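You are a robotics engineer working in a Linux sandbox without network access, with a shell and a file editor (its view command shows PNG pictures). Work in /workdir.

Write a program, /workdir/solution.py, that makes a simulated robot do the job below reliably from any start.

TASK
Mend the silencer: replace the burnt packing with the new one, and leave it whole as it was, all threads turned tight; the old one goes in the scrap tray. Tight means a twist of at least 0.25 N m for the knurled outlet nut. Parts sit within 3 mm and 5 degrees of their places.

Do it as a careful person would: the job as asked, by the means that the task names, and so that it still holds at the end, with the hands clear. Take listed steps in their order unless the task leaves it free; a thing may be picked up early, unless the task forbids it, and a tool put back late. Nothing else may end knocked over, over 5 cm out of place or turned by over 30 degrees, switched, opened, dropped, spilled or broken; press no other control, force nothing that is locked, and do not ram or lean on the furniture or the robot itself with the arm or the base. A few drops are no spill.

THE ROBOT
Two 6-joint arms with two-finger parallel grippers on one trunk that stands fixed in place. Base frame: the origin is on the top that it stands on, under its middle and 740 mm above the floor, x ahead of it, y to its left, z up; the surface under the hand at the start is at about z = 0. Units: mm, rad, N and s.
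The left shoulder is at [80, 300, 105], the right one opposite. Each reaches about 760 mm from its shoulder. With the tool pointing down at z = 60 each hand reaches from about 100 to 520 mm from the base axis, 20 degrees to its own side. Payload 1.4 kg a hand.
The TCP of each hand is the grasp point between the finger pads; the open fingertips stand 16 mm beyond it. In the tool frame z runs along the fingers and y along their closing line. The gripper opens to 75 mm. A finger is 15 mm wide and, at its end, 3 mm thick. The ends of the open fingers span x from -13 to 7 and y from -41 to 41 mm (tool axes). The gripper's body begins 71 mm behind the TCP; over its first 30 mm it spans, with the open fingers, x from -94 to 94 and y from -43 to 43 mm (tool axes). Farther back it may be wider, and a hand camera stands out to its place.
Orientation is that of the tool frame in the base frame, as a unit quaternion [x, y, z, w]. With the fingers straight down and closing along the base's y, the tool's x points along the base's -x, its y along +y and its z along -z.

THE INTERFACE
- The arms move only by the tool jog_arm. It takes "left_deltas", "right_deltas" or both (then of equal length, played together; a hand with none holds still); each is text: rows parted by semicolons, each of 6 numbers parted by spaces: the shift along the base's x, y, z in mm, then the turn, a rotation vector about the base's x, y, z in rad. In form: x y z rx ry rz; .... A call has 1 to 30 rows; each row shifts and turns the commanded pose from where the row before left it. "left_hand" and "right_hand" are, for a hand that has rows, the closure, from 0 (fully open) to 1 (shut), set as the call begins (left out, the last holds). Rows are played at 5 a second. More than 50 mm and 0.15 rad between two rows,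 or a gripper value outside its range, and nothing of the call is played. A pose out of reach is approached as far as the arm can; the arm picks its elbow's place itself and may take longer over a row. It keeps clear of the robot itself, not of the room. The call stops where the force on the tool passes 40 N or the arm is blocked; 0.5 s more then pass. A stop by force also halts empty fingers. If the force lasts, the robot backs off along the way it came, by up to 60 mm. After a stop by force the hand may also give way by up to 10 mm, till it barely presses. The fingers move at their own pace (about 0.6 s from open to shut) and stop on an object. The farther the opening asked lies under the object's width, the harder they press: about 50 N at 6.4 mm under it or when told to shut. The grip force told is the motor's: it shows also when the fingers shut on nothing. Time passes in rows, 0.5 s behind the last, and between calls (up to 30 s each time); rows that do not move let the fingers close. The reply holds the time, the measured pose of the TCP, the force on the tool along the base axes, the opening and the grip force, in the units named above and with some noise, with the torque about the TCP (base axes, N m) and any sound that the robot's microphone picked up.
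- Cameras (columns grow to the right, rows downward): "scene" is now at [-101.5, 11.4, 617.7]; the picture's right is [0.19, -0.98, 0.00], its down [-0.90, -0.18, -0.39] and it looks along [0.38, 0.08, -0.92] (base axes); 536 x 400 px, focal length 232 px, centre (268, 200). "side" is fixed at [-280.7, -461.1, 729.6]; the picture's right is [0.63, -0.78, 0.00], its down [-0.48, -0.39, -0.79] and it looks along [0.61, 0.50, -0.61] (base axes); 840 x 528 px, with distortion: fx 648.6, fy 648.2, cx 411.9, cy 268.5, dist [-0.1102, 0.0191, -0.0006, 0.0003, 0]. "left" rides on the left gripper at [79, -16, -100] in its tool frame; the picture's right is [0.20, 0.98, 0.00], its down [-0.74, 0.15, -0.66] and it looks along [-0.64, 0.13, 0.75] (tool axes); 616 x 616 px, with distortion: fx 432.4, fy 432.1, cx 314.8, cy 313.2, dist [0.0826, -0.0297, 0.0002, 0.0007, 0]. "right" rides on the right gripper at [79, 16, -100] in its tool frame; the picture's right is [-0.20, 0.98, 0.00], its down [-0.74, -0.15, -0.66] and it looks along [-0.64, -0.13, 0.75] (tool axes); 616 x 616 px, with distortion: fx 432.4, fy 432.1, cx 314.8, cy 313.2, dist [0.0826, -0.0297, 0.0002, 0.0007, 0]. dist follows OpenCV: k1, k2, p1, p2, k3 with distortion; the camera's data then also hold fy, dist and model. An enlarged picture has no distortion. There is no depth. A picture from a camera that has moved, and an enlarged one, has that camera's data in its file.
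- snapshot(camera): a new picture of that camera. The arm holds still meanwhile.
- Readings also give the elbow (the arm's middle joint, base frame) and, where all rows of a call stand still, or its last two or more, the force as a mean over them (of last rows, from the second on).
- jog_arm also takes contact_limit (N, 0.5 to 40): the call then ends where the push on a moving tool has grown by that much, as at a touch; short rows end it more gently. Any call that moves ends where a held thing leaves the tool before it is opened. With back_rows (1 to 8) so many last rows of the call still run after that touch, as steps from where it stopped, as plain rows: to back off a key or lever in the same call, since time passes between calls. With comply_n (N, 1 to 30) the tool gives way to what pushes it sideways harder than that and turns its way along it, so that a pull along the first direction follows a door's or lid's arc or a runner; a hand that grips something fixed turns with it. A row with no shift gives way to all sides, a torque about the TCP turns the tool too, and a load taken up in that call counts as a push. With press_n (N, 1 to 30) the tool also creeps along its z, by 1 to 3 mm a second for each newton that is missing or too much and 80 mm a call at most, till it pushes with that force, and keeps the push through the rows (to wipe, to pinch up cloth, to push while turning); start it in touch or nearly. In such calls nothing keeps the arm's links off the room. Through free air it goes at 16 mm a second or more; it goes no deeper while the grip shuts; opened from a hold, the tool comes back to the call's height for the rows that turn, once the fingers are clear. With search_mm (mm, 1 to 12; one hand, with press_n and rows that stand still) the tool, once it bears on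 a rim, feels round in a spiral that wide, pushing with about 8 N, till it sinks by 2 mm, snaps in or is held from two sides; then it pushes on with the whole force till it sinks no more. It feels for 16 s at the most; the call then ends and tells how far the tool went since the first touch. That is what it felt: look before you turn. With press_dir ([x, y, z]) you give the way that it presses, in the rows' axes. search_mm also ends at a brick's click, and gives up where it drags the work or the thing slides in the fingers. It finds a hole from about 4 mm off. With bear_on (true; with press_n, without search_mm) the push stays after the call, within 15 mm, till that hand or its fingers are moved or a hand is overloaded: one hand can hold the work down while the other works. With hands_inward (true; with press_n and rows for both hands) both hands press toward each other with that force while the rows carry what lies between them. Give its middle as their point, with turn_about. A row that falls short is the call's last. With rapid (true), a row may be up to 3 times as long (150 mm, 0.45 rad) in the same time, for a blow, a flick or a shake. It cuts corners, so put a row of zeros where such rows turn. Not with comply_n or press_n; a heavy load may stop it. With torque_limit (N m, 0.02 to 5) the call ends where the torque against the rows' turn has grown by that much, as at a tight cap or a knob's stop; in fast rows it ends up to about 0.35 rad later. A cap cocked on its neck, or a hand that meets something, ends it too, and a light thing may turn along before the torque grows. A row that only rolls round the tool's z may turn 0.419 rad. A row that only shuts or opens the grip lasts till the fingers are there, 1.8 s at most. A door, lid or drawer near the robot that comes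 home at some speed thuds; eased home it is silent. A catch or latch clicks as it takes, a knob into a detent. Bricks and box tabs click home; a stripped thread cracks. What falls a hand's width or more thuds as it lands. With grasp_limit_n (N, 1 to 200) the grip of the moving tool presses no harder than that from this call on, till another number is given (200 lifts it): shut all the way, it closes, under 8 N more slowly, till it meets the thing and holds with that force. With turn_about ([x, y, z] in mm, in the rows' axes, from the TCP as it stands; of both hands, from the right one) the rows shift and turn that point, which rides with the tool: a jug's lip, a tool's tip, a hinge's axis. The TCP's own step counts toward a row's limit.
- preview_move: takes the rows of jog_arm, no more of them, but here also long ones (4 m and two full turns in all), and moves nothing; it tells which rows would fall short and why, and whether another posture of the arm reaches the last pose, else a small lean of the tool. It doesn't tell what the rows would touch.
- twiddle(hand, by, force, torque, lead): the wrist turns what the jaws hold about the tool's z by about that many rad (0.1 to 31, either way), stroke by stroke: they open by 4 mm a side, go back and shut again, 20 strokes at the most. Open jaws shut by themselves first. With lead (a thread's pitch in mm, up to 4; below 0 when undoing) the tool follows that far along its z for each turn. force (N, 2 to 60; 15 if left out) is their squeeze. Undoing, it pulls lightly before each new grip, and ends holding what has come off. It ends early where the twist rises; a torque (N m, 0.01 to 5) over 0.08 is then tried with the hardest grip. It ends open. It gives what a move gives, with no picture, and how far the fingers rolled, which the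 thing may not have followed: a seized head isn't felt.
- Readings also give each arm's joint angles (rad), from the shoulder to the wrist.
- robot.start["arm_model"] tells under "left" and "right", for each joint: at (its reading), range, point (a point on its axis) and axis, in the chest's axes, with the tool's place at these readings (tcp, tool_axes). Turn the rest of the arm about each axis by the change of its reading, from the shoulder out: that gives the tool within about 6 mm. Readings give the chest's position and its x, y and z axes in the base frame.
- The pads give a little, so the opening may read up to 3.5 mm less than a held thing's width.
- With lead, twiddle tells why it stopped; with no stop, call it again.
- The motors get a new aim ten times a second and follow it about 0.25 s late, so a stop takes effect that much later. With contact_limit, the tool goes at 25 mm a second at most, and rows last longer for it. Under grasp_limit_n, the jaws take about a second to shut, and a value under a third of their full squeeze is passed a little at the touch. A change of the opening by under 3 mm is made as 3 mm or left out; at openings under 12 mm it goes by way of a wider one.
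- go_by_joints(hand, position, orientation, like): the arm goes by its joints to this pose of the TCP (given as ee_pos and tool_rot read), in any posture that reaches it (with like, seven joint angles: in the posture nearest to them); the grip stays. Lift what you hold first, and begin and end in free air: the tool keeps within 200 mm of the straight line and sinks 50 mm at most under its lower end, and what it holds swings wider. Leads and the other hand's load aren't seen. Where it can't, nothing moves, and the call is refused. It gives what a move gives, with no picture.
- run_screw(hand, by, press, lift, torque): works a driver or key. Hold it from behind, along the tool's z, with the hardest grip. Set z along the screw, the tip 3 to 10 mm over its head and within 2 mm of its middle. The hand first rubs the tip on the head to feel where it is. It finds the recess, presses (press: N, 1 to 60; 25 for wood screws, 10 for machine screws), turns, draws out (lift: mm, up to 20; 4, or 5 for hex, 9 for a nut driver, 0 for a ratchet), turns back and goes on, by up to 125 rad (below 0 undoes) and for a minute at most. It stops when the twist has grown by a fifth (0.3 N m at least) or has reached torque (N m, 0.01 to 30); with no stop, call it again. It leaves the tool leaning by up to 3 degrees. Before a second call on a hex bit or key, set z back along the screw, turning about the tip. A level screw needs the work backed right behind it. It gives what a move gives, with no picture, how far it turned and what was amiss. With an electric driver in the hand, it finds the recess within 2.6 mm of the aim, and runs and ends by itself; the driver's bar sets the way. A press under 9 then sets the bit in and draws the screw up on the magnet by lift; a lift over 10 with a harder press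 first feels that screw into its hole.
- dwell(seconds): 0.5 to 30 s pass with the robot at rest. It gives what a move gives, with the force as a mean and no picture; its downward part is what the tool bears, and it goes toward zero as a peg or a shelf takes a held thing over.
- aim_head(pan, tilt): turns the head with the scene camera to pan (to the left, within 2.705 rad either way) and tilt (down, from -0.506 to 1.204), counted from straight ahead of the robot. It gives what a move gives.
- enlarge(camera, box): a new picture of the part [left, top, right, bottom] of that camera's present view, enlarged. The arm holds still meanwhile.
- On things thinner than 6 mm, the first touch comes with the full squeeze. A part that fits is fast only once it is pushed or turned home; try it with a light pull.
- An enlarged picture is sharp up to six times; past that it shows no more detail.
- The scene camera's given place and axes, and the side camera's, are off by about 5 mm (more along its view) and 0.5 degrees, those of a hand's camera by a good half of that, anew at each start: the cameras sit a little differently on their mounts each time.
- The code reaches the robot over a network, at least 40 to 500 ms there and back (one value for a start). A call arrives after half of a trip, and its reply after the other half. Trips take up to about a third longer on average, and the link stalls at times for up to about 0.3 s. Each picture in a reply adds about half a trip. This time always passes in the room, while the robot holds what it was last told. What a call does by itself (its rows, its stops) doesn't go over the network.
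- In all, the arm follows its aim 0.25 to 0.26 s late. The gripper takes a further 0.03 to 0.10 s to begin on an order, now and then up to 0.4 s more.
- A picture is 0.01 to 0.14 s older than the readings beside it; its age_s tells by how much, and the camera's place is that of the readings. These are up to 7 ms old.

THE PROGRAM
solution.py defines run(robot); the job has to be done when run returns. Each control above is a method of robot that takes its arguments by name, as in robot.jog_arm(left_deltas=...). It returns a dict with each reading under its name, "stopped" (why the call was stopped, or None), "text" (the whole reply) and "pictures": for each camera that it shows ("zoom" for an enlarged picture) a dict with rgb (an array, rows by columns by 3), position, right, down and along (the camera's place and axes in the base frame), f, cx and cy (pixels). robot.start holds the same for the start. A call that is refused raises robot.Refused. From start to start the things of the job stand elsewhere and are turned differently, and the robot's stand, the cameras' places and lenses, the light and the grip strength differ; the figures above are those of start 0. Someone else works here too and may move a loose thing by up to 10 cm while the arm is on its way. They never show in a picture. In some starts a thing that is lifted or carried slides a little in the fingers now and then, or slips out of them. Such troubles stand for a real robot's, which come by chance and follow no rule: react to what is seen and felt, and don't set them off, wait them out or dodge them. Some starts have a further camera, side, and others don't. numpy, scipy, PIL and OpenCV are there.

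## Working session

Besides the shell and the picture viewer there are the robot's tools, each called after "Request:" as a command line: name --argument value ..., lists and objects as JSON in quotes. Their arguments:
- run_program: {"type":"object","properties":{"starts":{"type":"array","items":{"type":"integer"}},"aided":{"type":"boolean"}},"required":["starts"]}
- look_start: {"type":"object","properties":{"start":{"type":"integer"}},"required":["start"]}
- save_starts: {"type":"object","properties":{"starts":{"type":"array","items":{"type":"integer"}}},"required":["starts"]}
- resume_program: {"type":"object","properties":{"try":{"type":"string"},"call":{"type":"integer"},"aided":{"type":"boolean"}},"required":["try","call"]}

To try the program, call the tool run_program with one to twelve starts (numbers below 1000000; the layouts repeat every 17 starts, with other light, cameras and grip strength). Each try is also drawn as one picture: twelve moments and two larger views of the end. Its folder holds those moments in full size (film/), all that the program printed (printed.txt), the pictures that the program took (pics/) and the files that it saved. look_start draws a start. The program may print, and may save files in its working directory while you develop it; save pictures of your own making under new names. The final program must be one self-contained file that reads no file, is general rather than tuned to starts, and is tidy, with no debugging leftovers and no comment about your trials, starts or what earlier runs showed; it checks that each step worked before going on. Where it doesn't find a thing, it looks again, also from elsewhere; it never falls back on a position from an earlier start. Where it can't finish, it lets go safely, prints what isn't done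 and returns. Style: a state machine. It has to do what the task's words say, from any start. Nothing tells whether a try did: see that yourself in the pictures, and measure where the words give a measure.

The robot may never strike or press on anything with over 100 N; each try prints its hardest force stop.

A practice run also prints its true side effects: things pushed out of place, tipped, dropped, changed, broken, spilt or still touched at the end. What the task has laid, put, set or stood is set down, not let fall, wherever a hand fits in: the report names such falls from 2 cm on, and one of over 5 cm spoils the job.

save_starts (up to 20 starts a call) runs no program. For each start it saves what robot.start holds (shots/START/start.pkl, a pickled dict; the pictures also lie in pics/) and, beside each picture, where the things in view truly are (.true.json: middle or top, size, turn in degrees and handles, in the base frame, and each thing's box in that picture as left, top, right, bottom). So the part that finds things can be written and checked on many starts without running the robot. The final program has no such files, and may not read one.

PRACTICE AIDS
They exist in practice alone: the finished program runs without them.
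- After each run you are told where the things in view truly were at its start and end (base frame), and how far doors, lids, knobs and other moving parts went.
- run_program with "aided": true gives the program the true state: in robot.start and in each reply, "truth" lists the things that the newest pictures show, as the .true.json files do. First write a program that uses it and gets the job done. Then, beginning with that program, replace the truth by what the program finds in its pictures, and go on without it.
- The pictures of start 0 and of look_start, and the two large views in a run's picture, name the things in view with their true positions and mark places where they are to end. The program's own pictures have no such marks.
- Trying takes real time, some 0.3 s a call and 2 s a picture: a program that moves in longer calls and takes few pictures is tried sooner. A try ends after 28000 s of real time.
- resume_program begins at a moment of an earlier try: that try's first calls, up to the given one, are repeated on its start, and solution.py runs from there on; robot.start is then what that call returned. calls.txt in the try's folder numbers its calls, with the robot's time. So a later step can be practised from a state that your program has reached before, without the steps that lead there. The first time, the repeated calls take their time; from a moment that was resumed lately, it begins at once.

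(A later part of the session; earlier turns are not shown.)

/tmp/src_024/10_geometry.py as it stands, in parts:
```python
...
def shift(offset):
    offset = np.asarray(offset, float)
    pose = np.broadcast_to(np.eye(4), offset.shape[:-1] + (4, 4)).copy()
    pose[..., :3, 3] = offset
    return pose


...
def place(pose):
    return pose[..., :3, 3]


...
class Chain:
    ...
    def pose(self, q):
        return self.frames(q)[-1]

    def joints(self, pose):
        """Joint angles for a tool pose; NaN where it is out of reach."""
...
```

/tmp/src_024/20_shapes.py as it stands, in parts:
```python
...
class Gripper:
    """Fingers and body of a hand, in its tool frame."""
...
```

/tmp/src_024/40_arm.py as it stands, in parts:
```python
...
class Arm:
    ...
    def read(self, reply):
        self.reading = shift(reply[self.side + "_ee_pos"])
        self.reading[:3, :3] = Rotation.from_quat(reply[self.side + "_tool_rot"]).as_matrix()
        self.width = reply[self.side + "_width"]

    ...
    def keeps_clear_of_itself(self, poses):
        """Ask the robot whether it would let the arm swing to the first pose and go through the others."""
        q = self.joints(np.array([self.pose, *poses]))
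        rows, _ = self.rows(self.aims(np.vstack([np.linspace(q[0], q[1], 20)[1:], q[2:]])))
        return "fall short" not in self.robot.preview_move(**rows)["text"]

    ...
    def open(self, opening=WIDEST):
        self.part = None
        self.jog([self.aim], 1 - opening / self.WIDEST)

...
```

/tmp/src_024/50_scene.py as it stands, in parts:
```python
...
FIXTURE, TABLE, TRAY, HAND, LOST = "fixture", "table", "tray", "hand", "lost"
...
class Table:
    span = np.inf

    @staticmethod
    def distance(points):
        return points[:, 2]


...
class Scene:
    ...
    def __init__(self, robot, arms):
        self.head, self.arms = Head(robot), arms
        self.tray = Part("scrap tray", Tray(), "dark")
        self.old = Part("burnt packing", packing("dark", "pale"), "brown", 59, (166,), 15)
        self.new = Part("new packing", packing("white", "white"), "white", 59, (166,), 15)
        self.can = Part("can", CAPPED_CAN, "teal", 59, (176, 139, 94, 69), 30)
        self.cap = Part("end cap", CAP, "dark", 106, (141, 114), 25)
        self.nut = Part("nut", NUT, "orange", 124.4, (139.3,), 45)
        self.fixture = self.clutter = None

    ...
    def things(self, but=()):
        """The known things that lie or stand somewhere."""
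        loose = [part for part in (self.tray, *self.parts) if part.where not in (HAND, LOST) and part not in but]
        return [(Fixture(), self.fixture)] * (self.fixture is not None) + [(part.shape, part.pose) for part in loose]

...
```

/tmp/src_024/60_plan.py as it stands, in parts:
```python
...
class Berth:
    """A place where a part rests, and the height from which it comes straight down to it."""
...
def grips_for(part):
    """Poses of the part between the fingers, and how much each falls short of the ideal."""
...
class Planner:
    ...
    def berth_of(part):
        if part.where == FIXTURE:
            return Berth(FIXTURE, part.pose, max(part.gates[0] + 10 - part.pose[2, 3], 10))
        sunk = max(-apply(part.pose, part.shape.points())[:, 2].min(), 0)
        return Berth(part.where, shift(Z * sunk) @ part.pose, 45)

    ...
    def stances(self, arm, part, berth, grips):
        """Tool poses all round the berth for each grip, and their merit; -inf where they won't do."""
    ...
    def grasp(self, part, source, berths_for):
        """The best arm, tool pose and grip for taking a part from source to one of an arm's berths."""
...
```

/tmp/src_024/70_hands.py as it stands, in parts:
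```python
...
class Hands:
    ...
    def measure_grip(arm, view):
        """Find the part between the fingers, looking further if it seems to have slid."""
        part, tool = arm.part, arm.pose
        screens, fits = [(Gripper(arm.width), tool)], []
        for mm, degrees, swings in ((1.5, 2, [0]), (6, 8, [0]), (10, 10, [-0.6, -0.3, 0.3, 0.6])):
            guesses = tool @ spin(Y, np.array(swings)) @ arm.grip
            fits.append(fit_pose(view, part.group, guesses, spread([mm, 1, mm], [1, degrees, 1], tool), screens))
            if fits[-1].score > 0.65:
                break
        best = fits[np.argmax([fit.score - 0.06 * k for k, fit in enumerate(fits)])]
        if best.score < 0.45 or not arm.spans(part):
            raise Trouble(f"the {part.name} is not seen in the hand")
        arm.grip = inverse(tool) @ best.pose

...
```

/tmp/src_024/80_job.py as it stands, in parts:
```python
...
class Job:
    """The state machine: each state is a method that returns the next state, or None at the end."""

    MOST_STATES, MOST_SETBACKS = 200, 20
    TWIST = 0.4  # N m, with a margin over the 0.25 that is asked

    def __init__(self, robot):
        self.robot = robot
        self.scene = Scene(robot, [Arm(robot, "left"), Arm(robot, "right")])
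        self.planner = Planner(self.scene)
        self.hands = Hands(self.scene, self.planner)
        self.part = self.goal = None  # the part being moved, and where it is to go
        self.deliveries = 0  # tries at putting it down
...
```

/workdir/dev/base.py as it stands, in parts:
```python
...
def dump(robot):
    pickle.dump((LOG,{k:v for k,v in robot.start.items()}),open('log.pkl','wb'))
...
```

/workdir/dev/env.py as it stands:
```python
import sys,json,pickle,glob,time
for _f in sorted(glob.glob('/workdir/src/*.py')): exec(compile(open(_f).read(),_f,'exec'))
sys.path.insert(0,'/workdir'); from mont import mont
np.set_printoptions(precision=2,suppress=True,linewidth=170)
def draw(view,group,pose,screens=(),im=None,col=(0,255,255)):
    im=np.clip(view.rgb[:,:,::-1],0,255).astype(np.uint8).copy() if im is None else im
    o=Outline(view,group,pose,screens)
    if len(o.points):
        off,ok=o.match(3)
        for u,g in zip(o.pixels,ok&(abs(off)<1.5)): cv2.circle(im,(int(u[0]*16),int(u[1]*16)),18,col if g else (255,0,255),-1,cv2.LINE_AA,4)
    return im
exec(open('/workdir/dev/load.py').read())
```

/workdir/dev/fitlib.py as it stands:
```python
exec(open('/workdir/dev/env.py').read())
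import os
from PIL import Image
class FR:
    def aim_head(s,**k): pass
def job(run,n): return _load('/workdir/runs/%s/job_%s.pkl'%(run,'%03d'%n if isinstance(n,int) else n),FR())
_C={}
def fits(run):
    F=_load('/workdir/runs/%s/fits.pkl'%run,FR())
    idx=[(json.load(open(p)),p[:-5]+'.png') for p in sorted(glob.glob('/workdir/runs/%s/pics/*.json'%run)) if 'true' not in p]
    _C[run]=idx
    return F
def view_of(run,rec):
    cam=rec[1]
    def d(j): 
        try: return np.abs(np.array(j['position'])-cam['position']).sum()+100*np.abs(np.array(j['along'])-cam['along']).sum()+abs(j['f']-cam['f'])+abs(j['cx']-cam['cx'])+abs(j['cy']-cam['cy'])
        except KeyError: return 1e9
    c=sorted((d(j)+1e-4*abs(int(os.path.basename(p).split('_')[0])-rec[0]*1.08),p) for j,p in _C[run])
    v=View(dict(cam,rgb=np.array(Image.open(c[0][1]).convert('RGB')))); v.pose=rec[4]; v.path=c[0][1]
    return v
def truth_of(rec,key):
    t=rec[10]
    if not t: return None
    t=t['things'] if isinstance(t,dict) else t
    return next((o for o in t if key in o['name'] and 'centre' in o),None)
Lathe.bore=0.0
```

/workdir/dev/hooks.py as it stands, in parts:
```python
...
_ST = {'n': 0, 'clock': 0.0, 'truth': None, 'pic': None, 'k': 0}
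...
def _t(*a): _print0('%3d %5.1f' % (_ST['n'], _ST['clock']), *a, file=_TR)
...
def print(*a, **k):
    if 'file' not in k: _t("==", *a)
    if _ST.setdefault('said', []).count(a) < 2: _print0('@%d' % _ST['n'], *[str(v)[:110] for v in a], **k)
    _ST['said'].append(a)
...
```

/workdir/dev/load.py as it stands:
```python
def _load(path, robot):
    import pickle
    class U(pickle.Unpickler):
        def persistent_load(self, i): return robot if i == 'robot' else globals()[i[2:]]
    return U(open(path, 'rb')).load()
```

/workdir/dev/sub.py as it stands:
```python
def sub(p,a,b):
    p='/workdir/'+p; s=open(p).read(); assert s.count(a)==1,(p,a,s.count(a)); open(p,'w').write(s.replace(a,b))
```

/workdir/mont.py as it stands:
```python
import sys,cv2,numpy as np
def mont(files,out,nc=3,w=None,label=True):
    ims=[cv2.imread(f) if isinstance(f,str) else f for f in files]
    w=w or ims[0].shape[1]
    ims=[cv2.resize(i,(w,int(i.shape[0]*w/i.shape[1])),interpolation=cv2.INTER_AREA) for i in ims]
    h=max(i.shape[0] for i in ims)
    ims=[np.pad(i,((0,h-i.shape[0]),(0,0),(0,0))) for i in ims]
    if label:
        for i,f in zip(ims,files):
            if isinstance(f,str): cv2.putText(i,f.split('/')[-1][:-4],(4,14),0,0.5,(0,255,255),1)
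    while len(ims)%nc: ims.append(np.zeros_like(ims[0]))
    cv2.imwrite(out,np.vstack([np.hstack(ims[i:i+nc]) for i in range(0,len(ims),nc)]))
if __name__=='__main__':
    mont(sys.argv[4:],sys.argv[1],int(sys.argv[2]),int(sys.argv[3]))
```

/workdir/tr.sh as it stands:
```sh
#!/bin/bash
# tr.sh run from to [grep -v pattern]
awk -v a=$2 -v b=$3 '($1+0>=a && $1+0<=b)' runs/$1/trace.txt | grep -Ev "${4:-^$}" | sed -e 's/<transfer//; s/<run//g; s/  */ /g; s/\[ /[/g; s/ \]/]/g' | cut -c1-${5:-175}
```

```bash
cd /workdir; grep "==" runs/026_start43/trace.txt | cut -c1-150 | head -70; ./tr.sh 026_start43 168 200 "share|fit Fix" 230
```

```text
  1   1.4 == survey  None 
  8   8.0 == calibrate  None 
 18  48.2 == choose  None [('bur', 'fix'), ('new', 'tab'), ('can', 'fix'), ('nut', 'fix')]
 18  48.2 == unscrew_nut nut table 
110 263.9 == deliver nut table 
120 280.9 == survey nut table 
126 284.9 == choose nut table [('bur', 'fix'), ('new', 'tab'), ('can', 'fix'), ('nut', 'tab')]
126 284.9 == pick_up can table 
142 312.1 == deliver can table 
151 328.5 == survey can table 
158 331.1 == choose can table [('bur', 'fix'), ('new', 'tab'), ('can', 'tab'), ('nut', 'tab')]
158 331.1 == pick_up burnt packing tray 
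173 358.1 == deliver burnt packing tray 
185 389.0 == Setback: the left arm stopped: stopped in row 22 (left hand): the arm was blocked (hand on something outside); the commanded pose is now 
185 389.0 == recover burnt packing tray 
186 389.9 == deliver burnt packing tray 
186 389.9 == Setback: the burnt packing cannot be put down the way it is held.
186 389.9 == recover burnt packing tray 
187 391.1 == deliver burnt packing tray 
197 416.1 == survey burnt packing table 
205 421.6 == choose burnt packing table [('bur', 'tab'), ('new', 'tab'), ('can', 'tab'), ('nut', 'tab')]
205 421.6 == pick_up burnt packing tray 
220 445.9 == deliver burnt packing table 
229 462.2 == survey burnt packing table 
237 466.3 == choose burnt packing table [('bur', 'tab'), ('new', 'tab'), ('can', 'tab'), ('nut', 'tab')]
237 466.3 == pick_up burnt packing tray 
252 488.8 == deliver burnt packing tray 
265 516.3 == Setback: the burnt packing does not come down to its place.
265 516.3 == recover burnt packing tray 
266 517.6 == deliver burnt packing tray 
273 541.3 == Setback: the scrap tray is not where it was.
273 541.3 == recover burnt packing tray 
274 543.9 == deliver burnt packing tray 
286 579.4 == survey burnt packing table 
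294 584.7 == choose burnt packing table [('bur', 'tab'), ('new', 'tab'), ('can', 'tab'), ('nut', 'tab')]
294 584.7 == pick_up burnt packing tray 
308 606.6 == deliver burnt packing tray 
319 624.6 == survey burnt packing tray 
327 629.7 == choose burnt packing tray [('bur', 'tra'), ('new', 'tab'), ('can', 'tab'), ('nut', 'tab')]
327 629.7 == pick_up new packing fixture 
331 629.7 == Setback: no hand has room to take the new packing.
331 629.7 == recover new packing table 
331 629.7 == survey new packing table 
338 629.7 == choose new packing table [('bur', 'tra'), ('new', 'tab'), ('can', 'tab'), ('nut', 'tab')]
338 629.7 == pick_up new packing fixture 
342 629.7 == Setback: no hand has room to take the new packing.
342 629.7 == recover new packing table 
342 629.7 == survey new packing table 
349 629.7 == choose new packing table [('bur', 'tra'), ('new', 'tab'), ('can', 'tab'), ('nut', 'tab')]
349 629.7 == pick_up new packing fixture 
353 629.7 == Setback: no hand has room to take the new packing.
353 629.7 == recover new packing table 
353 629.7 == survey new packing table 
360 629.7 == choose new packing table [('bur', 'tra'), ('new', 'tab'), ('can', 'tab'), ('nut', 'tab')]
360 629.7 == pick_up new packing fixture 
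364 629.7 == Setback: no hand has room to take the new packing.
364 629.7 == recover new packing table 
364 629.7 == survey new packing table 
371 629.7 == choose new packing table [('bur', 'tra'), ('new', 'tab'), ('can', 'tab'), ('nut', 'tab')]
371 629.7 == pick_up new packing fixture 
375 629.7 == Setback: no hand has room to take the new packing.
375 629.7 == recover new packing table 
375 629.7 == survey new packing table 
382 629.7 == choose new packing table [('bur', 'tra'), ('new', 'tab'), ('can', 'tab'), ('nut', 'tab')]
382 629.7 == pick_up new packing fixture 
386 629.7 == Setback: no hand has room to take the new packing.
386 629.7 == recover new packing table 
386 629.7 == survey new packing table 
393 629.7 == choose new packing table [('bur', 'tra'), ('new', 'tab'), ('can', 'tab'), ('nut', 'tab')]
393 629.7 == pick_up new packing fixture 
168 350.4 l shut<close_on<pick_up n2 d [0. 0. 0.] c1.00 {'grasp_limit_n': 15} p [286.3 -53.4 68.8] lag [0.1 -1. -0.1 -0.1 -0.3 -0.2] F [-0.4 0.7 -0.1] Tz 0.02 w 50.1 
169 351.7 l reach<lift<pick_up n3 d [-0.1 0.2 14.2] p [286.3 -53.7 78.1] lag [0. -0.6 4.7 -0.3 -0.4 -0.] F [0.9 0.6 -1.1] Tz 0.00 w 50.1 
170 352.6 l reach<lift<pick_up n1 d [-0.1 0.4 4.8] p [286.5 -53.2 82.7] lag [-0.2 -0.8 4.9 -0.7 -0.4 0.1] F [-0.2 -0.7 -0.5] Tz -0.02 w 50.1 
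171 352.6 fit old measure_grip<look<lift s0.65 n80 at [285.6 -51.8 74.3] tilt 0.6 d [0.3 -0.1 0.4 -0.5 -0.2 0.] burnt[289, -50, 73]/0
171 352.6 fit old measure_grip<look<lift s0.65 n80 at [285.6 -51.7 74.3] tilt 0.4 d [0.2 -0. 0.4 -0.6 -0.3 0.] burnt[289, -50, 73]/0
171 352.6 fit old measure_grip<look<lift s0.62 n78 at [285.8 -52. 74.2] tilt 1.2 d burnt[289, -50, 73]/0
172 358.1 l reach<lift<pick_up n18 d [-1. 0.6 102.8] p [287.5 -52.9 184.6] lag [-1.1 -1.9 5.1 -0.8 -0.2 -0.2] F [-0.4 0.7 -2.4] Tz 0.00 w 50.1 
173 358.1 fit old measure_grip<look<lift s0.65 n80 at [287.2 -51.7 176.1] tilt 0.3 d [0. -0. -0. 0. -0. -0.] burnt[289, -51, 175]/0
173 358.1 fit old measure_grip<look<lift s0.65 n80 at [287.2 -51.7 176.1] tilt 0.3 d [0. -0. -0. 0. -0. -0.] burnt[289, -51, 175]/0
173 358.1 fit old measure_grip<look<lift s0.65 n80 at [287.2 -51.8 176.1] tilt 0.3 d burnt[289, -51, 175]/0
173 358.1 == deliver burnt packing tray 
174 364.0 l travel<put<deliver n20 d [21.4 266.8 -84.8] p [296. 208.8 104.8] lag [1.1 -0.6 2. -0.3 -0.5 0.2] F [1.2 -2.9 1.9] Tz 0.05 w 50.1 
175 364.0 fit old measure_grip<look<put s0.69 n80 at [294.8 209.1 96.4] tilt 1.1 d [-0.1 -0. -0. -0. 0. -0.] burnt[301, 208, 97]/2
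175 364.0 fit Tra recognise<confirm<put s0.00 n0 at [296. 209.3 -0.5] tilt 0.6 d [0. 0. 0. 0. 0. 0.] tray[300, 210, 18]/0
177 364.0 fit Tra recognise<confirm<put s1.00 n27 at [295.3 210. -0.9] tilt 0.9 d [-0.6 0.7 -0.3 0.2 0.7 1.2] tray[300, 210, 18]/0
178 368.3 l reach<steer<set_down n12 d [1.6 0.2 -51.2] p [297.4 208.7 55.4] lag [0.9 -0.1 0.4 0.2 -0.4 -0.] F [0. 0.5 0.6] Tz 0.00 w 49.5 
179 368.3 fit old measure_grip<look<steer s0.65 n81 at [295.4 209.2 47.1] tilt 1.3 d [-0.8 0.1 -0.1 -0. -0.5 0.] burnt[302, 208, 47]/2
180 371.2 l sink<set_down<put n9 d [1.1 -0.1 -11.1] p [300.6 207.4 47.8] lag [-1.3 1.2 -3.1 0.4 0.5 -0.1] F [0.6 0.1 1.8] Tz 0.02 w 49.5 
181 371.2 fit old measure_grip<look<sink s0.43 n79 at [298.3 207.7 39.4] tilt 0.9 d [-0.3 0. -0. 0.3 0.8 -0.] burnt[305, 207, 40]/1
181 371.2 fit old measure_grip<look<sink s0.57 n77 at [300.3 207.6 49.1] tilt 4.4 d [1.6 -0.1 9.7 0.9 5.4 -0.1] burnt[305, 207, 40]/1
181 371.2 fit old measure_grip<look<sink s0.46 n89 at [302.7 206.6 51.2] tilt 17.9 d burnt[305, 207, 40]/1
182 377.4 l sink<set_down<put n19 d [-2.2 0.2 -15.] p [311. 204.7 46.9] lag [-12.9 4.2 -18.7 1.7 4.2 -0.4] F [0.5 0. 4.4] Tz 0.00 w 49.2 
183 377.4 fit old measure_grip<look<sink s0.20 n76 at [311.4 204.6 48.1] tilt 4.4 d [0.8 -0.3 0.1 0.5 0.8 0.] burnt[317, 205, 39]/0
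183 377.4 fit old measure_grip<look<sink s0.29 n80 at [307.9 204.8 37.7] tilt 1.8 d [-2.8 -0.1 -10.3 1.8 6.5 -0.2] burnt[317, 205, 39]/0
183 377.4 fit old measure_grip<look<sink s0.57 n87 at [311.9 205.4 66.8] tilt 2.3 d burnt[317, 205, 39]/0
184 383.4 l sink<set_down<put n22 d [10.2 -3.9 8.8] p [315.5 202.4 47.9] lag [-6.7 2.6 -11.3 0.8 2.2 -0.1] F [-0.9 2.2 5.2] Tz -0.02 w 49.2 
185 389.0 l sink<set_down<put n22 d [-11.4 3.1 -35.4] p [323.7 196.2 48.] lag [0. 0. 0. 0. 0. 0.] F [-0.3 1.1 0.8] Tz -0.07 w 48.9 !! ['stops so far: 1', 'stopped in row 22 (left hand): the arm was blocked (hand on something outsi
185 389.0 == Setback: the left arm stopped: stopped in row 22 (left hand): the arm was blocked (hand on something outside); the commanded pose is now the measured one.
185 389.0 == recover burnt packing tray 
186 389.9 l recover n1 d [0. 0. 0.] p [323.7 196.2 48.] lag [0. 0. 0. 0. 0. 0.] F [0.7 1.1 1.8] Tz -0.18 w 48.9 !! ['stops so far: 1']
186 389.9 == deliver burnt packing tray 
186 389.9 == Setback: the burnt packing cannot be put down the way it is held.
186 389.9 == recover burnt packing tray 
187 391.1 l recover n1 d [0. 0. 0.] p [323.7 196.2 48.] lag [0. 0. 0. 0. 0.1 -0.] F [1.7 1.5 1.8] Tz -0.20 w 48.9 !! ['stops so far: 1']
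187 391.1 == deliver burnt packing tray 
188 396.9 l travel<put<deliver n20 d [-85.5 -118.3 23.1] p [238.3 82.7 71.7] lag [2.1 -2.9 4.9 -0.4 -0.3 -0.1] F [-1.1 0.9 -1.6] Tz 0.02 w 48.9 !! ['stops so far: 1']
189 402.0 l travel<put<deliver n22 d [-129. 4.1 -23.5] p [113.9 79.3 56.3] lag [1.9 0. 4.2 0.1 -0.1 0.1] F [-2.6 4. -1.7] Tz 0.09 w 48.9 !! ['stops so far: 1']
190 402.0 fit old measure_grip<look<put s0.34 n83 at [136.4 80.9 55.8] tilt 90.1 d [1.9 0.5 -0.7 0. -0.3 -1.1] burnt[113, 83, 60]/98
190 402.0 fit old measure_grip<look<put s0.37 n75 at [120.6 78.7 62.3] tilt 86.9 d [-13.9 -1.8 5.8 0.1 -3.5 -0.3] burnt[113, 83, 60]/98
190 402.0 fit old measure_grip<look<put s0.47 n94 at [102.8 80. 50.6] tilt 103.7 d burnt[113, 83, 60]/98
191 407.6 l reach<steer<set_down n19 d [32.1 -2.4 -12.9] p [145.7 79.2 42.2] lag [1.5 -0.6 4.8 -0.5 -0.6 -0.2] F [0.9 -0.6 -0.4] Tz -0.01 w 48.9 !! ['stops so far: 1']
192 407.6 fit old measure_grip<look<steer s0.44 n96 at [135.8 80.3 34.] tilt 90.2 d [0. -0. -0.1 0. -0.2 0.1] burnt[144, 83, 44]/85
192 407.6 fit old measure_grip<look<steer s0.69 n75 at [137.8 79. 44.3] tilt 85.1 d [2. -1.3 10.2 0.1 -5.3 -1.] burnt[144, 83, 44]/85
193 412.7 l sink<set_down<put n18 d [-2. 1.8 -22.5] p [143.3 80.3 23.3] lag [1.9 -0.3 1.6 -0.2 0. 0.] F [-0.7 0.8 2.3] Tz -0.03 w 48.9 !! ['stops so far: 1']
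194 412.7 fit old measure_grip<look<sink s0.71 n75 at [135.7 79.8 26.4] tilt 89.7 d [0. 0. 0.1 0. -0.1 0.1] burnt[142, 84, 26]/90
195 414.2 l open<let_go<put n1 d [0. 0. 0.] c0.08 p [143. 85.6 25.7] lag [2.1 -5.8 -0.6 -1.4 -0.7 -0.] F [0.5 0.4 4.5] Tz 0.10 w 68.7 !! ['stops so far: 1']
196 416.1 l back_off<let_go<put n6 d [25.9 -10.8 55.8] p [168.7 69.3 76.3] lag [2.8 -0.3 3.9 -0.3 -0.6 -0.3] F [-1.7 0.6 -1.] Tz 0.01 w 68.7 !! ['stops so far: 1']
197 416.1 fit old sight<let_go<put s0.80 n96 at [136.2 71.8 24.7] tilt 90.0 d [0.5 -8.1 -1.7 -0.3 0.3 0.] burnt[142, 75, 25]/90
197 416.1 == survey burnt packing table 
198 421.6 l travel<rest<survey n20 d [20.1 425.7 154.4] p [179.9 479.3 223.8] lag [1.1 0. 5.8 1. -0.4 -0.1] F [0.5 0.7 0.6] Tz 0.00 w 68.7 !! ['stops so far: 1']
200 421.6 fit Tra recognise<confirm<keep_track s0.84 n64 at [295.6 210.2 -2.8] tilt 2.2 d [-0.3 0.9 -2.3 0.1 2.1 1.1] tray[300, 210, 18]/0
```

View /workdir/runs/026_start43/film.png

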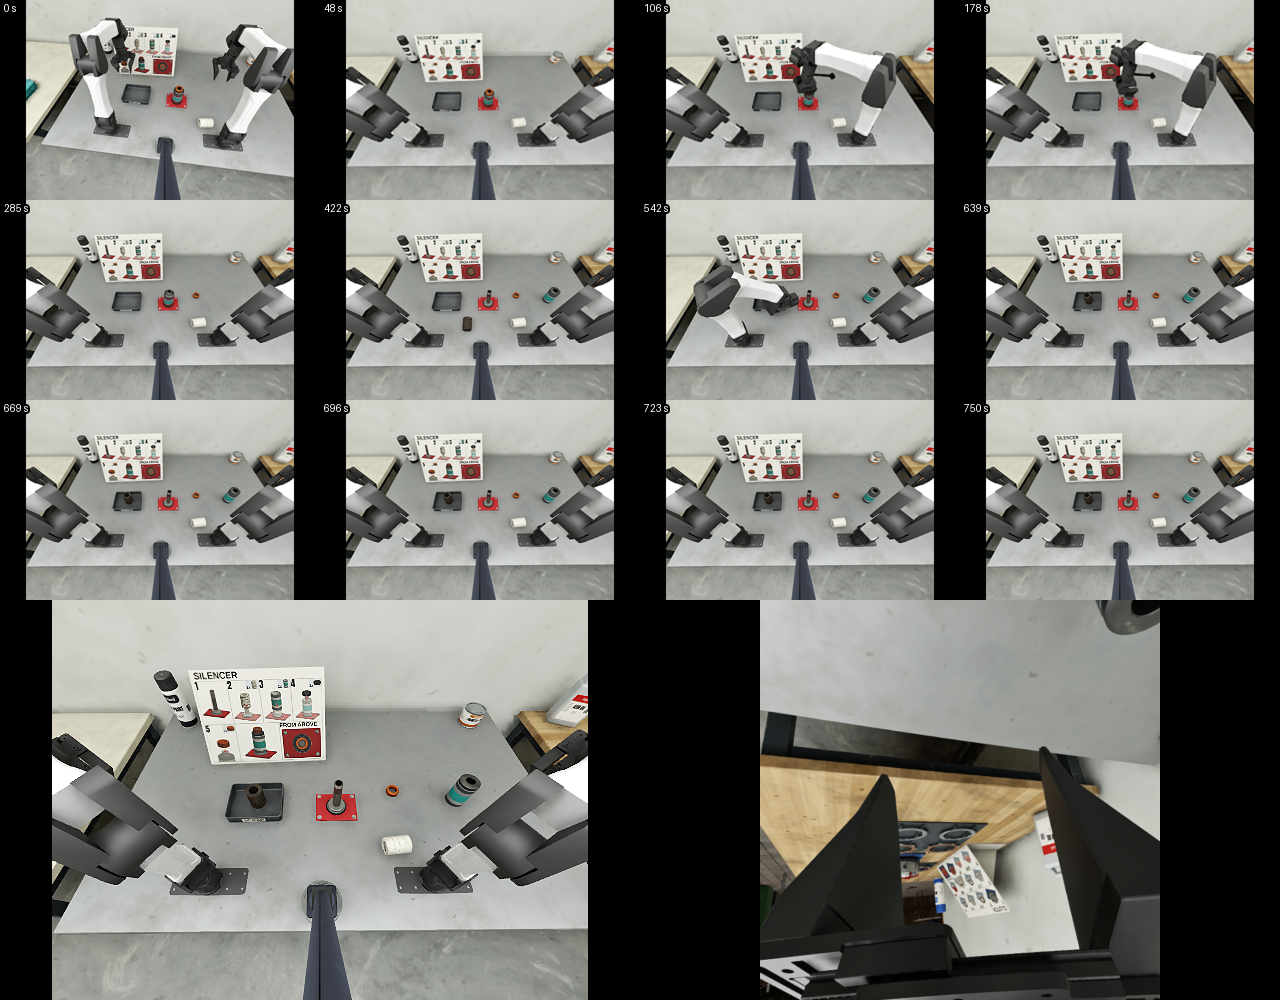

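```bash
cd /workdir && R=runs/026_start43; python3 mont.py view/a.png 4 400 $R/o171.jpg $R/o175.jpg $R/o179.jpg $R/o181.jpg $R/o183.jpg $R/o190.jpg $R/o192.jpg $R/o194.jpg; grep -A12 "^32[7-9]\|^33[01]" $R/calls.txt | head -8; cat > dev/t1.py <<'E'
exec(open('/workdir/dev/fitlib.py').read())
for run,n in (('026_start43',338),('024_start9',None)):
    if n is None:
        n=[int(l.split()[0]) for l in open('/workdir/runs/%s/trace.txt'%run) if '== pick_up new' in l][0]
    J=job(run,n); S=J.scene; P=J.planner
    print(run,[(p.name,p.where,place(p.pose)) for p in S.parts], S.new.pose[:3,2], len(P.shunned))
    J.part=S.new
    for goal in (FIXTURE,TABLE):
        J.goal=goal; P.shunned=[]
        for i in range(8):
            c=P.grasp(S.new,P.berth_of(S.new),J.berths)
            if c is None: print(goal,'none'); break
            arm,tool,grip=c; print(goal,arm.side,place(tool),tool[:3,2],arm.joints(tool)); P.shunned.append(tool)
E
python3 dev/t1.py
```

```text
327 633.2 s enlarge
328 634.6 s preview_move
329 635.4 s preview_move
330 636.9 s preview_move
331 637.9 s preview_move
332 638.6 s snapshot
333 638.9 s enlarge
334 639.4 s enlarge
026_start43 [('burnt packing', 'tray', array([302.71, 202.66,  40.27])), ('new packing', 'table', array([ 147.71, -215.82,   25.  ])), ('can', 'table', array([ 313.59, -445.66,   43.75])), ('nut', 'table', array([ 349.22, -243.93,    7.34]))] [-0.13  0.99 -0.  ] 1
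fixture right [ 146.71 -207.88   25.63] [ 0.07 -0.57 -0.82] [ 1.27  0.23  2.03  1.45  0.24 -0.36]
fixture left [ 146.71 -207.88   25.63] [ 0.09 -0.7  -0.7 ] [-1.39  0.49  1.54  0.32  0.04  0.04]
fixture none
table right [ 146.71 -207.88   25.63] [ 0.07 -0.57 -0.82] [ 1.27  0.23  2.03  1.45  0.24 -0.36]
table left [ 146.71 -207.88   25.63] [ 0.09 -0.7  -0.7 ] [-1.39  0.49  1.54  0.32  0.04  0.04]
table right [ 146.71 -207.88   25.63] [ 0.01 -0.09 -1.  ] [ 1.09 -0.29  2.25  1.27  0.05 -0.6 ]
table right [ 148.22 -219.78   25.69] [-0.1  -0.44 -0.89] [ 1.11  0.09  2.09  1.43  0.11 -0.6 ]
table none
024_start9 [('burnt packing', 'tray', array([299.3 , 211.79,  38.34])), ('new packing', 'table', array([ 145.81, -208.27,   25.11])), ('can', 'table', array([ 313.32, -444.97,   43.76])), ('nut', 'table', array([ 345.27, -240.65,    7.87]))] [-0.12  0.99 -0.  ] 0
fixture right [ 144.85 -200.33   25.62] [ 0.07 -0.57 -0.82] [ 1.25  0.24  2.03  1.44  0.25 -0.37]
fixture left [ 144.85 -200.33   25.62] [ 0.09 -0.71 -0.7 ] [-1.41  0.49  1.55  0.31  0.03  0.03]
fixture none
table right [ 144.85 -200.33   25.62] [ 0.07 -0.57 -0.82] [ 1.25  0.24  2.03  1.44  0.25 -0.37]
table left [ 144.85 -200.33   25.62] [ 0.09 -0.71 -0.7 ] [-1.41  0.49  1.55  0.31  0.03  0.03]
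table right [ 144.85 -200.33   25.62] [ 0.01 -0.09 -1.  ] [ 1.07 -0.28  2.25  1.25  0.05 -0.62]
table right [ 146.3  -212.24   25.67] [-0.11 -0.44 -0.89] [ 1.09  0.1   2.09  1.42  0.11 -0.62]
table right [ 146.3  -212.24   25.67] [ 0.21 -0.4  -0.89] [ 1.28 -0.02  2.19  1.32  0.32 -0.31]
table none
```

View /workdir/view/a.png

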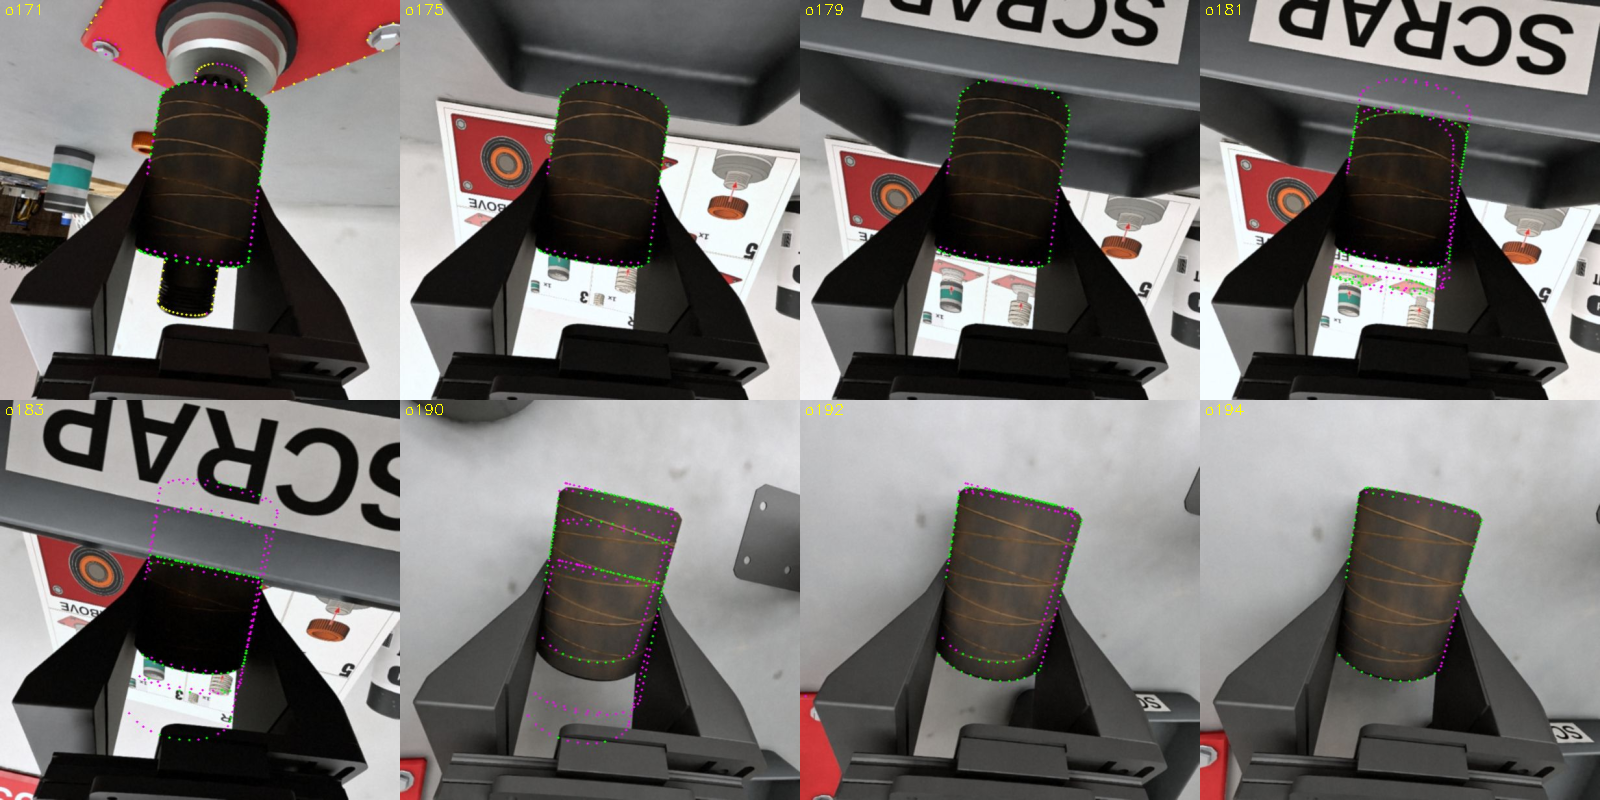

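```bash
cd /workdir && ls runs/026_start43/pics | awk -F_ '$1>=340 && $1<=380' | tr '\n' ' '; grep -n "== pick_up new" -A3 runs/024_start9/trace.txt | cut -c1-200; grep "preview" runs/024_start9/calls.txt | tr '\n' ';'; for r in runs/024_* runs/026_*; do echo -n "${r#runs/}:$(grep -c preview $r/calls.txt) "; done
```

```text
340_left.json 340_left.png 344_left.json 344_left.png 346_left.json 346_left.png 348_left.json 348_left.png 349_scene.json 349_scene.png 350_zoom.json 350_zoom.png 352_left.json 352_left.png 354_left.json 354_left.png 357_left.json 357_left.png 359_scene.json 359_scene.png 360_zoom.json 360_zoom.png 361_zoom.json 361_zoom.png 362_zoom.json 362_zoom.png 363_zoom.json 363_zoom.png 364_zoom.json 364_zoom.png 365_zoom.json 365_zoom.png 370_scene.json 370_scene.png 371_zoom.json 371_zoom.png 372_zoom.json 372_zoom.png 373_zoom.json 373_zoom.png 374_zoom.json 374_zoom.png 375_zoom.json 375_zoom.png 376_zoom.json 376_zoom.png 272:193 359.7 == pick_up new packing fixture 
273-195 363.7 r open<reach_for<pick_up n1 d [0. 0. 0.] c0.08  p [ 180.3 -485.9  231.2] lag [0.5 0.  0.7 0.  0.1 0.2] F [ 0.2  0.1 -0.2] Tz 0.00 w 69.9 
274-196 367.8 r travel<reach_for<pick_up n17 d [ 78.4 198.9 -83.7]   p [ 260.  -290.7  149.9] lag [ 0.8  0.2 -1.1 -0.1  0.4  0.4] F [-2.3 -0.5 -0.8] Tz 0.03 w 69.9 
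275-197 371.8 r travel<reach_for<pick_up n17 d [-121.5  127.9  -63.6]   p [ 141.7 -160.3   84.9] lag [ 0.3 -0.6 -0.1 -0.5  0.3  0.1] F [ 0.1 -0.6 -0.7] Tz 0.01 w 69.9 
128 276.1 s preview_move;161 320.0 s preview_move;194 362.8 s preview_move;234 415.8 s preview_move;294 475.9 s preview_move;024_start0:5 024_start1:5 024_start11:7 024_start3:5 024_start5:6 024_start6:5 024_start8:5 024_start9:5 026_start21:5 026_start40:5 026_start41:5 026_start42:5 026_start43:73 026_start44:5 026_start45:7 026_start46:5 026_start47:5 026_start48:5 026_start49:5 026_start50:5 
```

```bash
cd /workdir && python3 - <<'E'
exec(open('/workdir/dev/sub.py').read())
H='src/70_hands.py'
sub(H,'''    @staticmethod
    def measure_grip(arm, view):''','''    def measure_grip(self, arm, view):''')
sub(H,'''        screens, fits = [(Gripper(arm.width), tool)], []
''','''        screens, fits = [(Gripper(arm.width), tool), *self.scene.things(self.scene.stack)[1:]], []
''')
sub('src/80_job.py','TWIST = 0.4 ','TWIST = 0.5 ')
sub('src/50_scene.py','124.4, (139.3,), 45)','124.4, (139.3,), 60)')
E
cat > dev/x5.py <<'E'

def _run0(robot):
    J = _load('/workdir/runs/026_start43/job_327.pkl', robot); _ST['job'] = J
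    S, P = J.scene, J.planner; part = S.new; P.shunned = []
    grips, costs = grips_for(part); src = P.berth_of(part); out = []
    for arm in S.arms:
        cand = []
        for end in (src.pose,):
            tools, merit = P.stances(arm, part, Berth(TABLE, end, src.lift), grips)
            cand += [(merit[i, j], tools[i, j]) for i, j in zip(*np.nonzero(np.isfinite(merit)))]
        _t(arm.side, len(cand))
        for m, tool in cand[:70]:
            way = tool @ shift(np.outer([-part.approach - 8, -part.approach / 2, 5], Z))
            arm.keeps_clear_of_itself([*way, shift(30 * Z) @ tool])
            txt = [l for l in _ST['reply']['text'].split('\n') if not l.startswith(('clock', 'left_', 'right_', 'chest', 'head', 'truth'))]
            _t(arm.side[0], '%.1f' % m, place(tool), tool[:3, 2] * 10, arm.joints(tool) * 10, txt)
            out.append((arm.side, tool, txt))
    pickle.dump(out, open('prev.pkl', 'wb'))
E
./build.sh dev/hooks.py dev/x5.py
```

```text
1942 solution.py
```

Request:
resume_program --try "026_start43" --call 327 --aided true

```text
start 43: the program ran to its end; ended at 638 s after 26 calls; force stops 0; side effects: none; picture: runs/027_start43/film.png
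truly, at the start (base frame, mm): new packing middle [149.0, -213.0, 25.0], turned 7.0 degrees; silencer can middle [290.0, -50.0, 59.0], turned -90.0 degrees; silencer end cap middle [290.0, -50.0, 106.0], turned -90.0 degrees; knurled outlet nut middle [290.0, -50.0, 124.0], turned -90.0 degrees; scrap tray top [300.0, 210.0, 4.0], turned -90.0 degrees; scrap tray middle [300.0, 210.0, 18.0], turned -90.0 degrees; leaflet middle [581.0, 194.0, 133.0], turned -87.0 degrees; spray can middle [710.0, 550.0, 105.0], turned -114.0 degrees
truly, at the end (base frame, mm):
```

```bash
cd /workdir; sed -e 's/  */ /g' runs/027_start43/trace.txt | cut -c1-420 | head -40
```

```text
 0 0.0 left 9
 1 0.0 l 1.1 [ 145.2 -196. 25.6] [ 0.7 -5.7 -8.2] [-13.9 5.4 13.7 6.2 0.3 0.4] ["left hand would fall short: row 21, 22 (row 21: the arm would meet the robot's body; short by 31.0 mm and 0.0 rad; no clear posture reaches the last pose from here; it does with the tool turned by [-0.035, 0.419, -0.314] rad about the base axes)"]
 2 0.0 l 1.0 [ 148.2 -219.8 25.7] [ 0.9 -7. -7. ] [-13.9 5.3 14.8 3.4 0.4 0.4] ["left hand would fall short: row 20, 21, 22 (row 20: the arm would meet the robot's body; short by 16.0 mm and 0.0 rad; no clear posture reaches the last pose from here; it does with the tool turned by [-0.035, 0.349, -0.384] rad about the base axes)"]
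 3 0.0 l 0.9 [ 148.2 -219.8 25.7] [-0.3 -7.2 -6.9] [-13.3 5.4 14.7 3.4 2. -0.4] ["left hand would fall short: row 21, 22 (row 21: the arm would meet the robot's body; short by 38.0 mm and 0.0 rad; no clear posture reaches the last pose from here; it does with the tool turned by [-0.052, 0.175, -0.192] rad about the base axes)"]
 4 0.0 l 0.7 [ 146.7 -207.9 25.6] [ 2.1 -6.9 -6.9] [-14.5 4.9 15.6 3. -1.3 1.2] ["left hand would fall short: row 20, 21, 22 (row 20: the arm would meet the robot's body; short by 18.0 mm and 0.0 rad; no clear posture reaches the last pose from here)"]
 5 0.0 l 1.3 [ 146.7 -207.9 25.6] [ 0.9 -7. -7. ] [-13.9 4.9 15.4 3.2 0.4 0.4] ["left hand would fall short: row 20, 21, 22 (row 20: the arm would meet the robot's body; short by 6.0 mm and 0.0 rad; no clear posture reaches the last pose from here; it does with the tool turned by [-0.035, 0.349, -0.384] rad about the base axes)"]
 6 0.0 l 1.0 [ 146.7 -207.9 25.6] [-0.3 -7.2 -6.9] [-13.3 5. 15.4 3.2 2.1 -0.4] ["left hand would fall short: row 21, 22 (row 21: the arm would meet the robot's body; short by 30.0 mm and 0.0 rad; no clear posture reaches the last pose from here; it does with the tool turned by [-0.052, 0.175, -0.192] rad about the base axes)"]
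 7 0.0 l 0.9 [ 145.2 -196. 25.6] [ 2.1 -6.9 -6.9] [-14.5 4.5 16.2 2.8 -1.3 1.2] ["left hand would fall short: row 21, 22 (row 21: the arm would meet the robot's body; short by 36.0 mm and 0.0 rad; no clear posture reaches the last pose from here; it does with the tool turned by [0.035, 0.349, -0.384] rad about the base axes)"]
 8 0.0 l 1.3 [ 145.2 -196. 25.6] [ 0.9 -7. -7. ] [-13.9 4.5 16.1 3. 0.4 0.4] ["left hand would fall short: row 21, 22 (row 21: the arm would meet the robot's body; short by 27.0 mm and 0.0 rad; no clear posture reaches the last pose from here; it does with the tool turned by [-0.035, 0.349, -0.384] rad about the base axes)"]
 9 0.0 l 1.0 [ 145.2 -196. 25.6] [-0.3 -7.2 -6.9] [-13.3 4.6 16. 3. 2.1 -0.4] ["left hand would fall short: row 21, 22 (row 21: the arm would meet the robot's body; short by 19.0 mm and 0.0 rad; no clear posture reaches the last pose from here; it does with the tool turned by [-0.052, 0.175, -0.192] rad about the base axes)"]
 9 0.0 right 17
 10 0.0 r 1.2 [ 148.2 -219.8 25.7] [ 0.7 -5.7 -8.2] [12.5 2. 20.8 14.4 2.5 -3.7] ["right hand would fall short: row 21 (row 21: the arm would meet the robot's body; short by 21.0 mm and 0.0 rad; another posture of the arm reaches the last pose)"]
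 11 0.0 r 0.8 [ 148.2 -219.8 25.7] [ 2.1 -5.6 -8. ] [13.3 1.7 21.1 14. 3.5 -2.2] ["right hand would fall short: row 20, 21, 22 (row 20: the arm would meet the robot's body; short by 5.0 mm and 0.0 rad; another posture of the arm reaches the last pose)"]
 12 0.0 r 1.2 [ 146.7 -207.9 25.6] [ 0.7 -5.7 -8.2] [12.7 2.3 20.3 14.5 2.4 -3.6] ["right hand would fall short: row 21 (row 21: the arm would meet the robot's body; short by 11.0 mm and 0.0 rad; another posture of the arm reaches the last pose)"]
 13 0.0 r 0.8 [ 146.7 -207.9 25.6] [ 2.1 -5.6 -8. ] [13.5 2.1 20.7 14.2 3.4 -2. ] ["right hand would fall short: row 21 (row 21: the arm would meet the robot's body; short by 21.0 mm and 0.0 rad; another posture of the arm reaches the last pose)"]
 14 0.0 r 0.7 [ 145.2 -196. 25.6] [ 2.1 -5.6 -8. ] [13.6 2.5 20.2 14.3 3.3 -1.8] ['every row is in reach']
 15 0.0 r 1.4 [ 148.2 -219.8 25.7] [ 0.5 -4.2 -9. ] [12. 0.2 21.4 13.7 2. -4.5] ["right hand would fall short: row 21 (row 21: the arm would meet the robot's body; short by 24.0 mm and 0.0 rad; another posture of the arm reaches the last pose)"]
 16 0.0 r 1.0 [ 148.2 -219.8 25.7] [-1. -4.4 -8.9] [11.1 0.9 20.9 14.3 1.1 -6. ] ["right hand would fall short: row 21 (row 21: the arm would meet the robot's body; short by 8.0 mm and 0.0 rad; another posture of the arm reaches the last pose)"]
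 17 0.0 r 1.4 [ 146.7 -207.9 25.6] [ 0.5 -4.2 -9. ] [12.3 0.6 21. 13.8 1.9 -4.3] ["right hand would fall short: row 21 (row 21: the arm would meet the robot's body; short by 16.0 mm and 0.0 rad; another posture of the arm reaches the last pose)"]
 18 0.0 r 1.4 [ 145.2 -196. 25.6] [ 0.5 -4.2 -9. ] [12.5 1. 20.6 13.9 1.8 -4.1] ['every row is in reach']
 19 0.0 r 1.3 [ 148.2 -219.8 25.7] [ 0.3 -2.6 -9.6] [11.4 -1.6 22.1 13.2 1.4 -5.4] ["right hand would fall short: row 21 (row 21: the arm would meet the robot's body; short by 22.0 mm and 0.0 rad; another posture of the arm reaches the last pose)"]
 20 0.0 r 1.4 [ 146.7 -207.9 25.6] [ 0.3 -2.6 -9.6] [11.7 -1.2 21.8 13.2 1.3 -5.1] ["right hand would fall short: row 21 (row 21: the arm would meet the robot's body; short by 18.0 mm and 0.0 rad; another posture of the arm reaches the last pose)"]
 21 0.0 r 1.5 [ 145.2 -196. 25.6] [ 0.3 -2.6 -9.6] [12. -0.8 21.4 13.1 1.3 -4.8] ["right hand would fall short: row 21 (row 21: the arm would meet the robot's body; short by 4.0 mm and 0.0 rad; another posture of the arm reaches the last pose)"]
 22 0.0 r 1.4 [ 148.2 -219.8 25.7] [ 0.1 -0.9 -10. ] [10.5 -3.4 22.8 12.8 0.6 -6.4] ["right hand would fall short: row 21 (row 21: the arm would meet the robot's body; short by 22.0 mm and 0.0 rad; another posture of the arm reaches the last pose)"]
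 23 0.0 r 1.2 [ 148.2 -219.8 25.7] [-1.6 -1.1 -9.8] [ 9.3 -2.1 22.1 13.4 -0.6 -7.8] ["right hand would fall short: row 21 (row 21: the arm would meet the robot's body; short by 6.0 mm and 0.0 rad; another posture of the arm reaches the last pose)"]
 24 0.0 r 1.4 [ 146.7 -207.9 25.6] [ 0.1 -0.9 -10. ] [10.9 -2.9 22.5 12.7 0.5 -6. ] ["right hand would fall short: row 21 (row 21: the arm would meet the robot's body; short by 19.0 mm and 0.0 rad; another posture of the arm reaches the last pose)"]
 25 0.0 r 1.2 [ 146.7 -207.9 25.6] [-1.6 -1.1 -9.8] [ 9.7 -1.8 21.8 13.3 -0.7 -7.4] ["right hand would fall short: row 21 (row 21: the arm would meet the robot's body; short by 4.0 mm and 0.0 rad; another posture of the arm reaches the last pose)"]
 26 0.0 r 1.5 [ 145.2 -196. 25.6] [ 0.1 -0.9 -10. ] [11.3 -2.5 22.2 12.5 0.5 -5.6] ["right hand would fall short: row 21 (row 21: the arm would meet the robot's body; short by 9.0 mm and 0.0 rad; another posture of the arm reaches the last pose)"]
```

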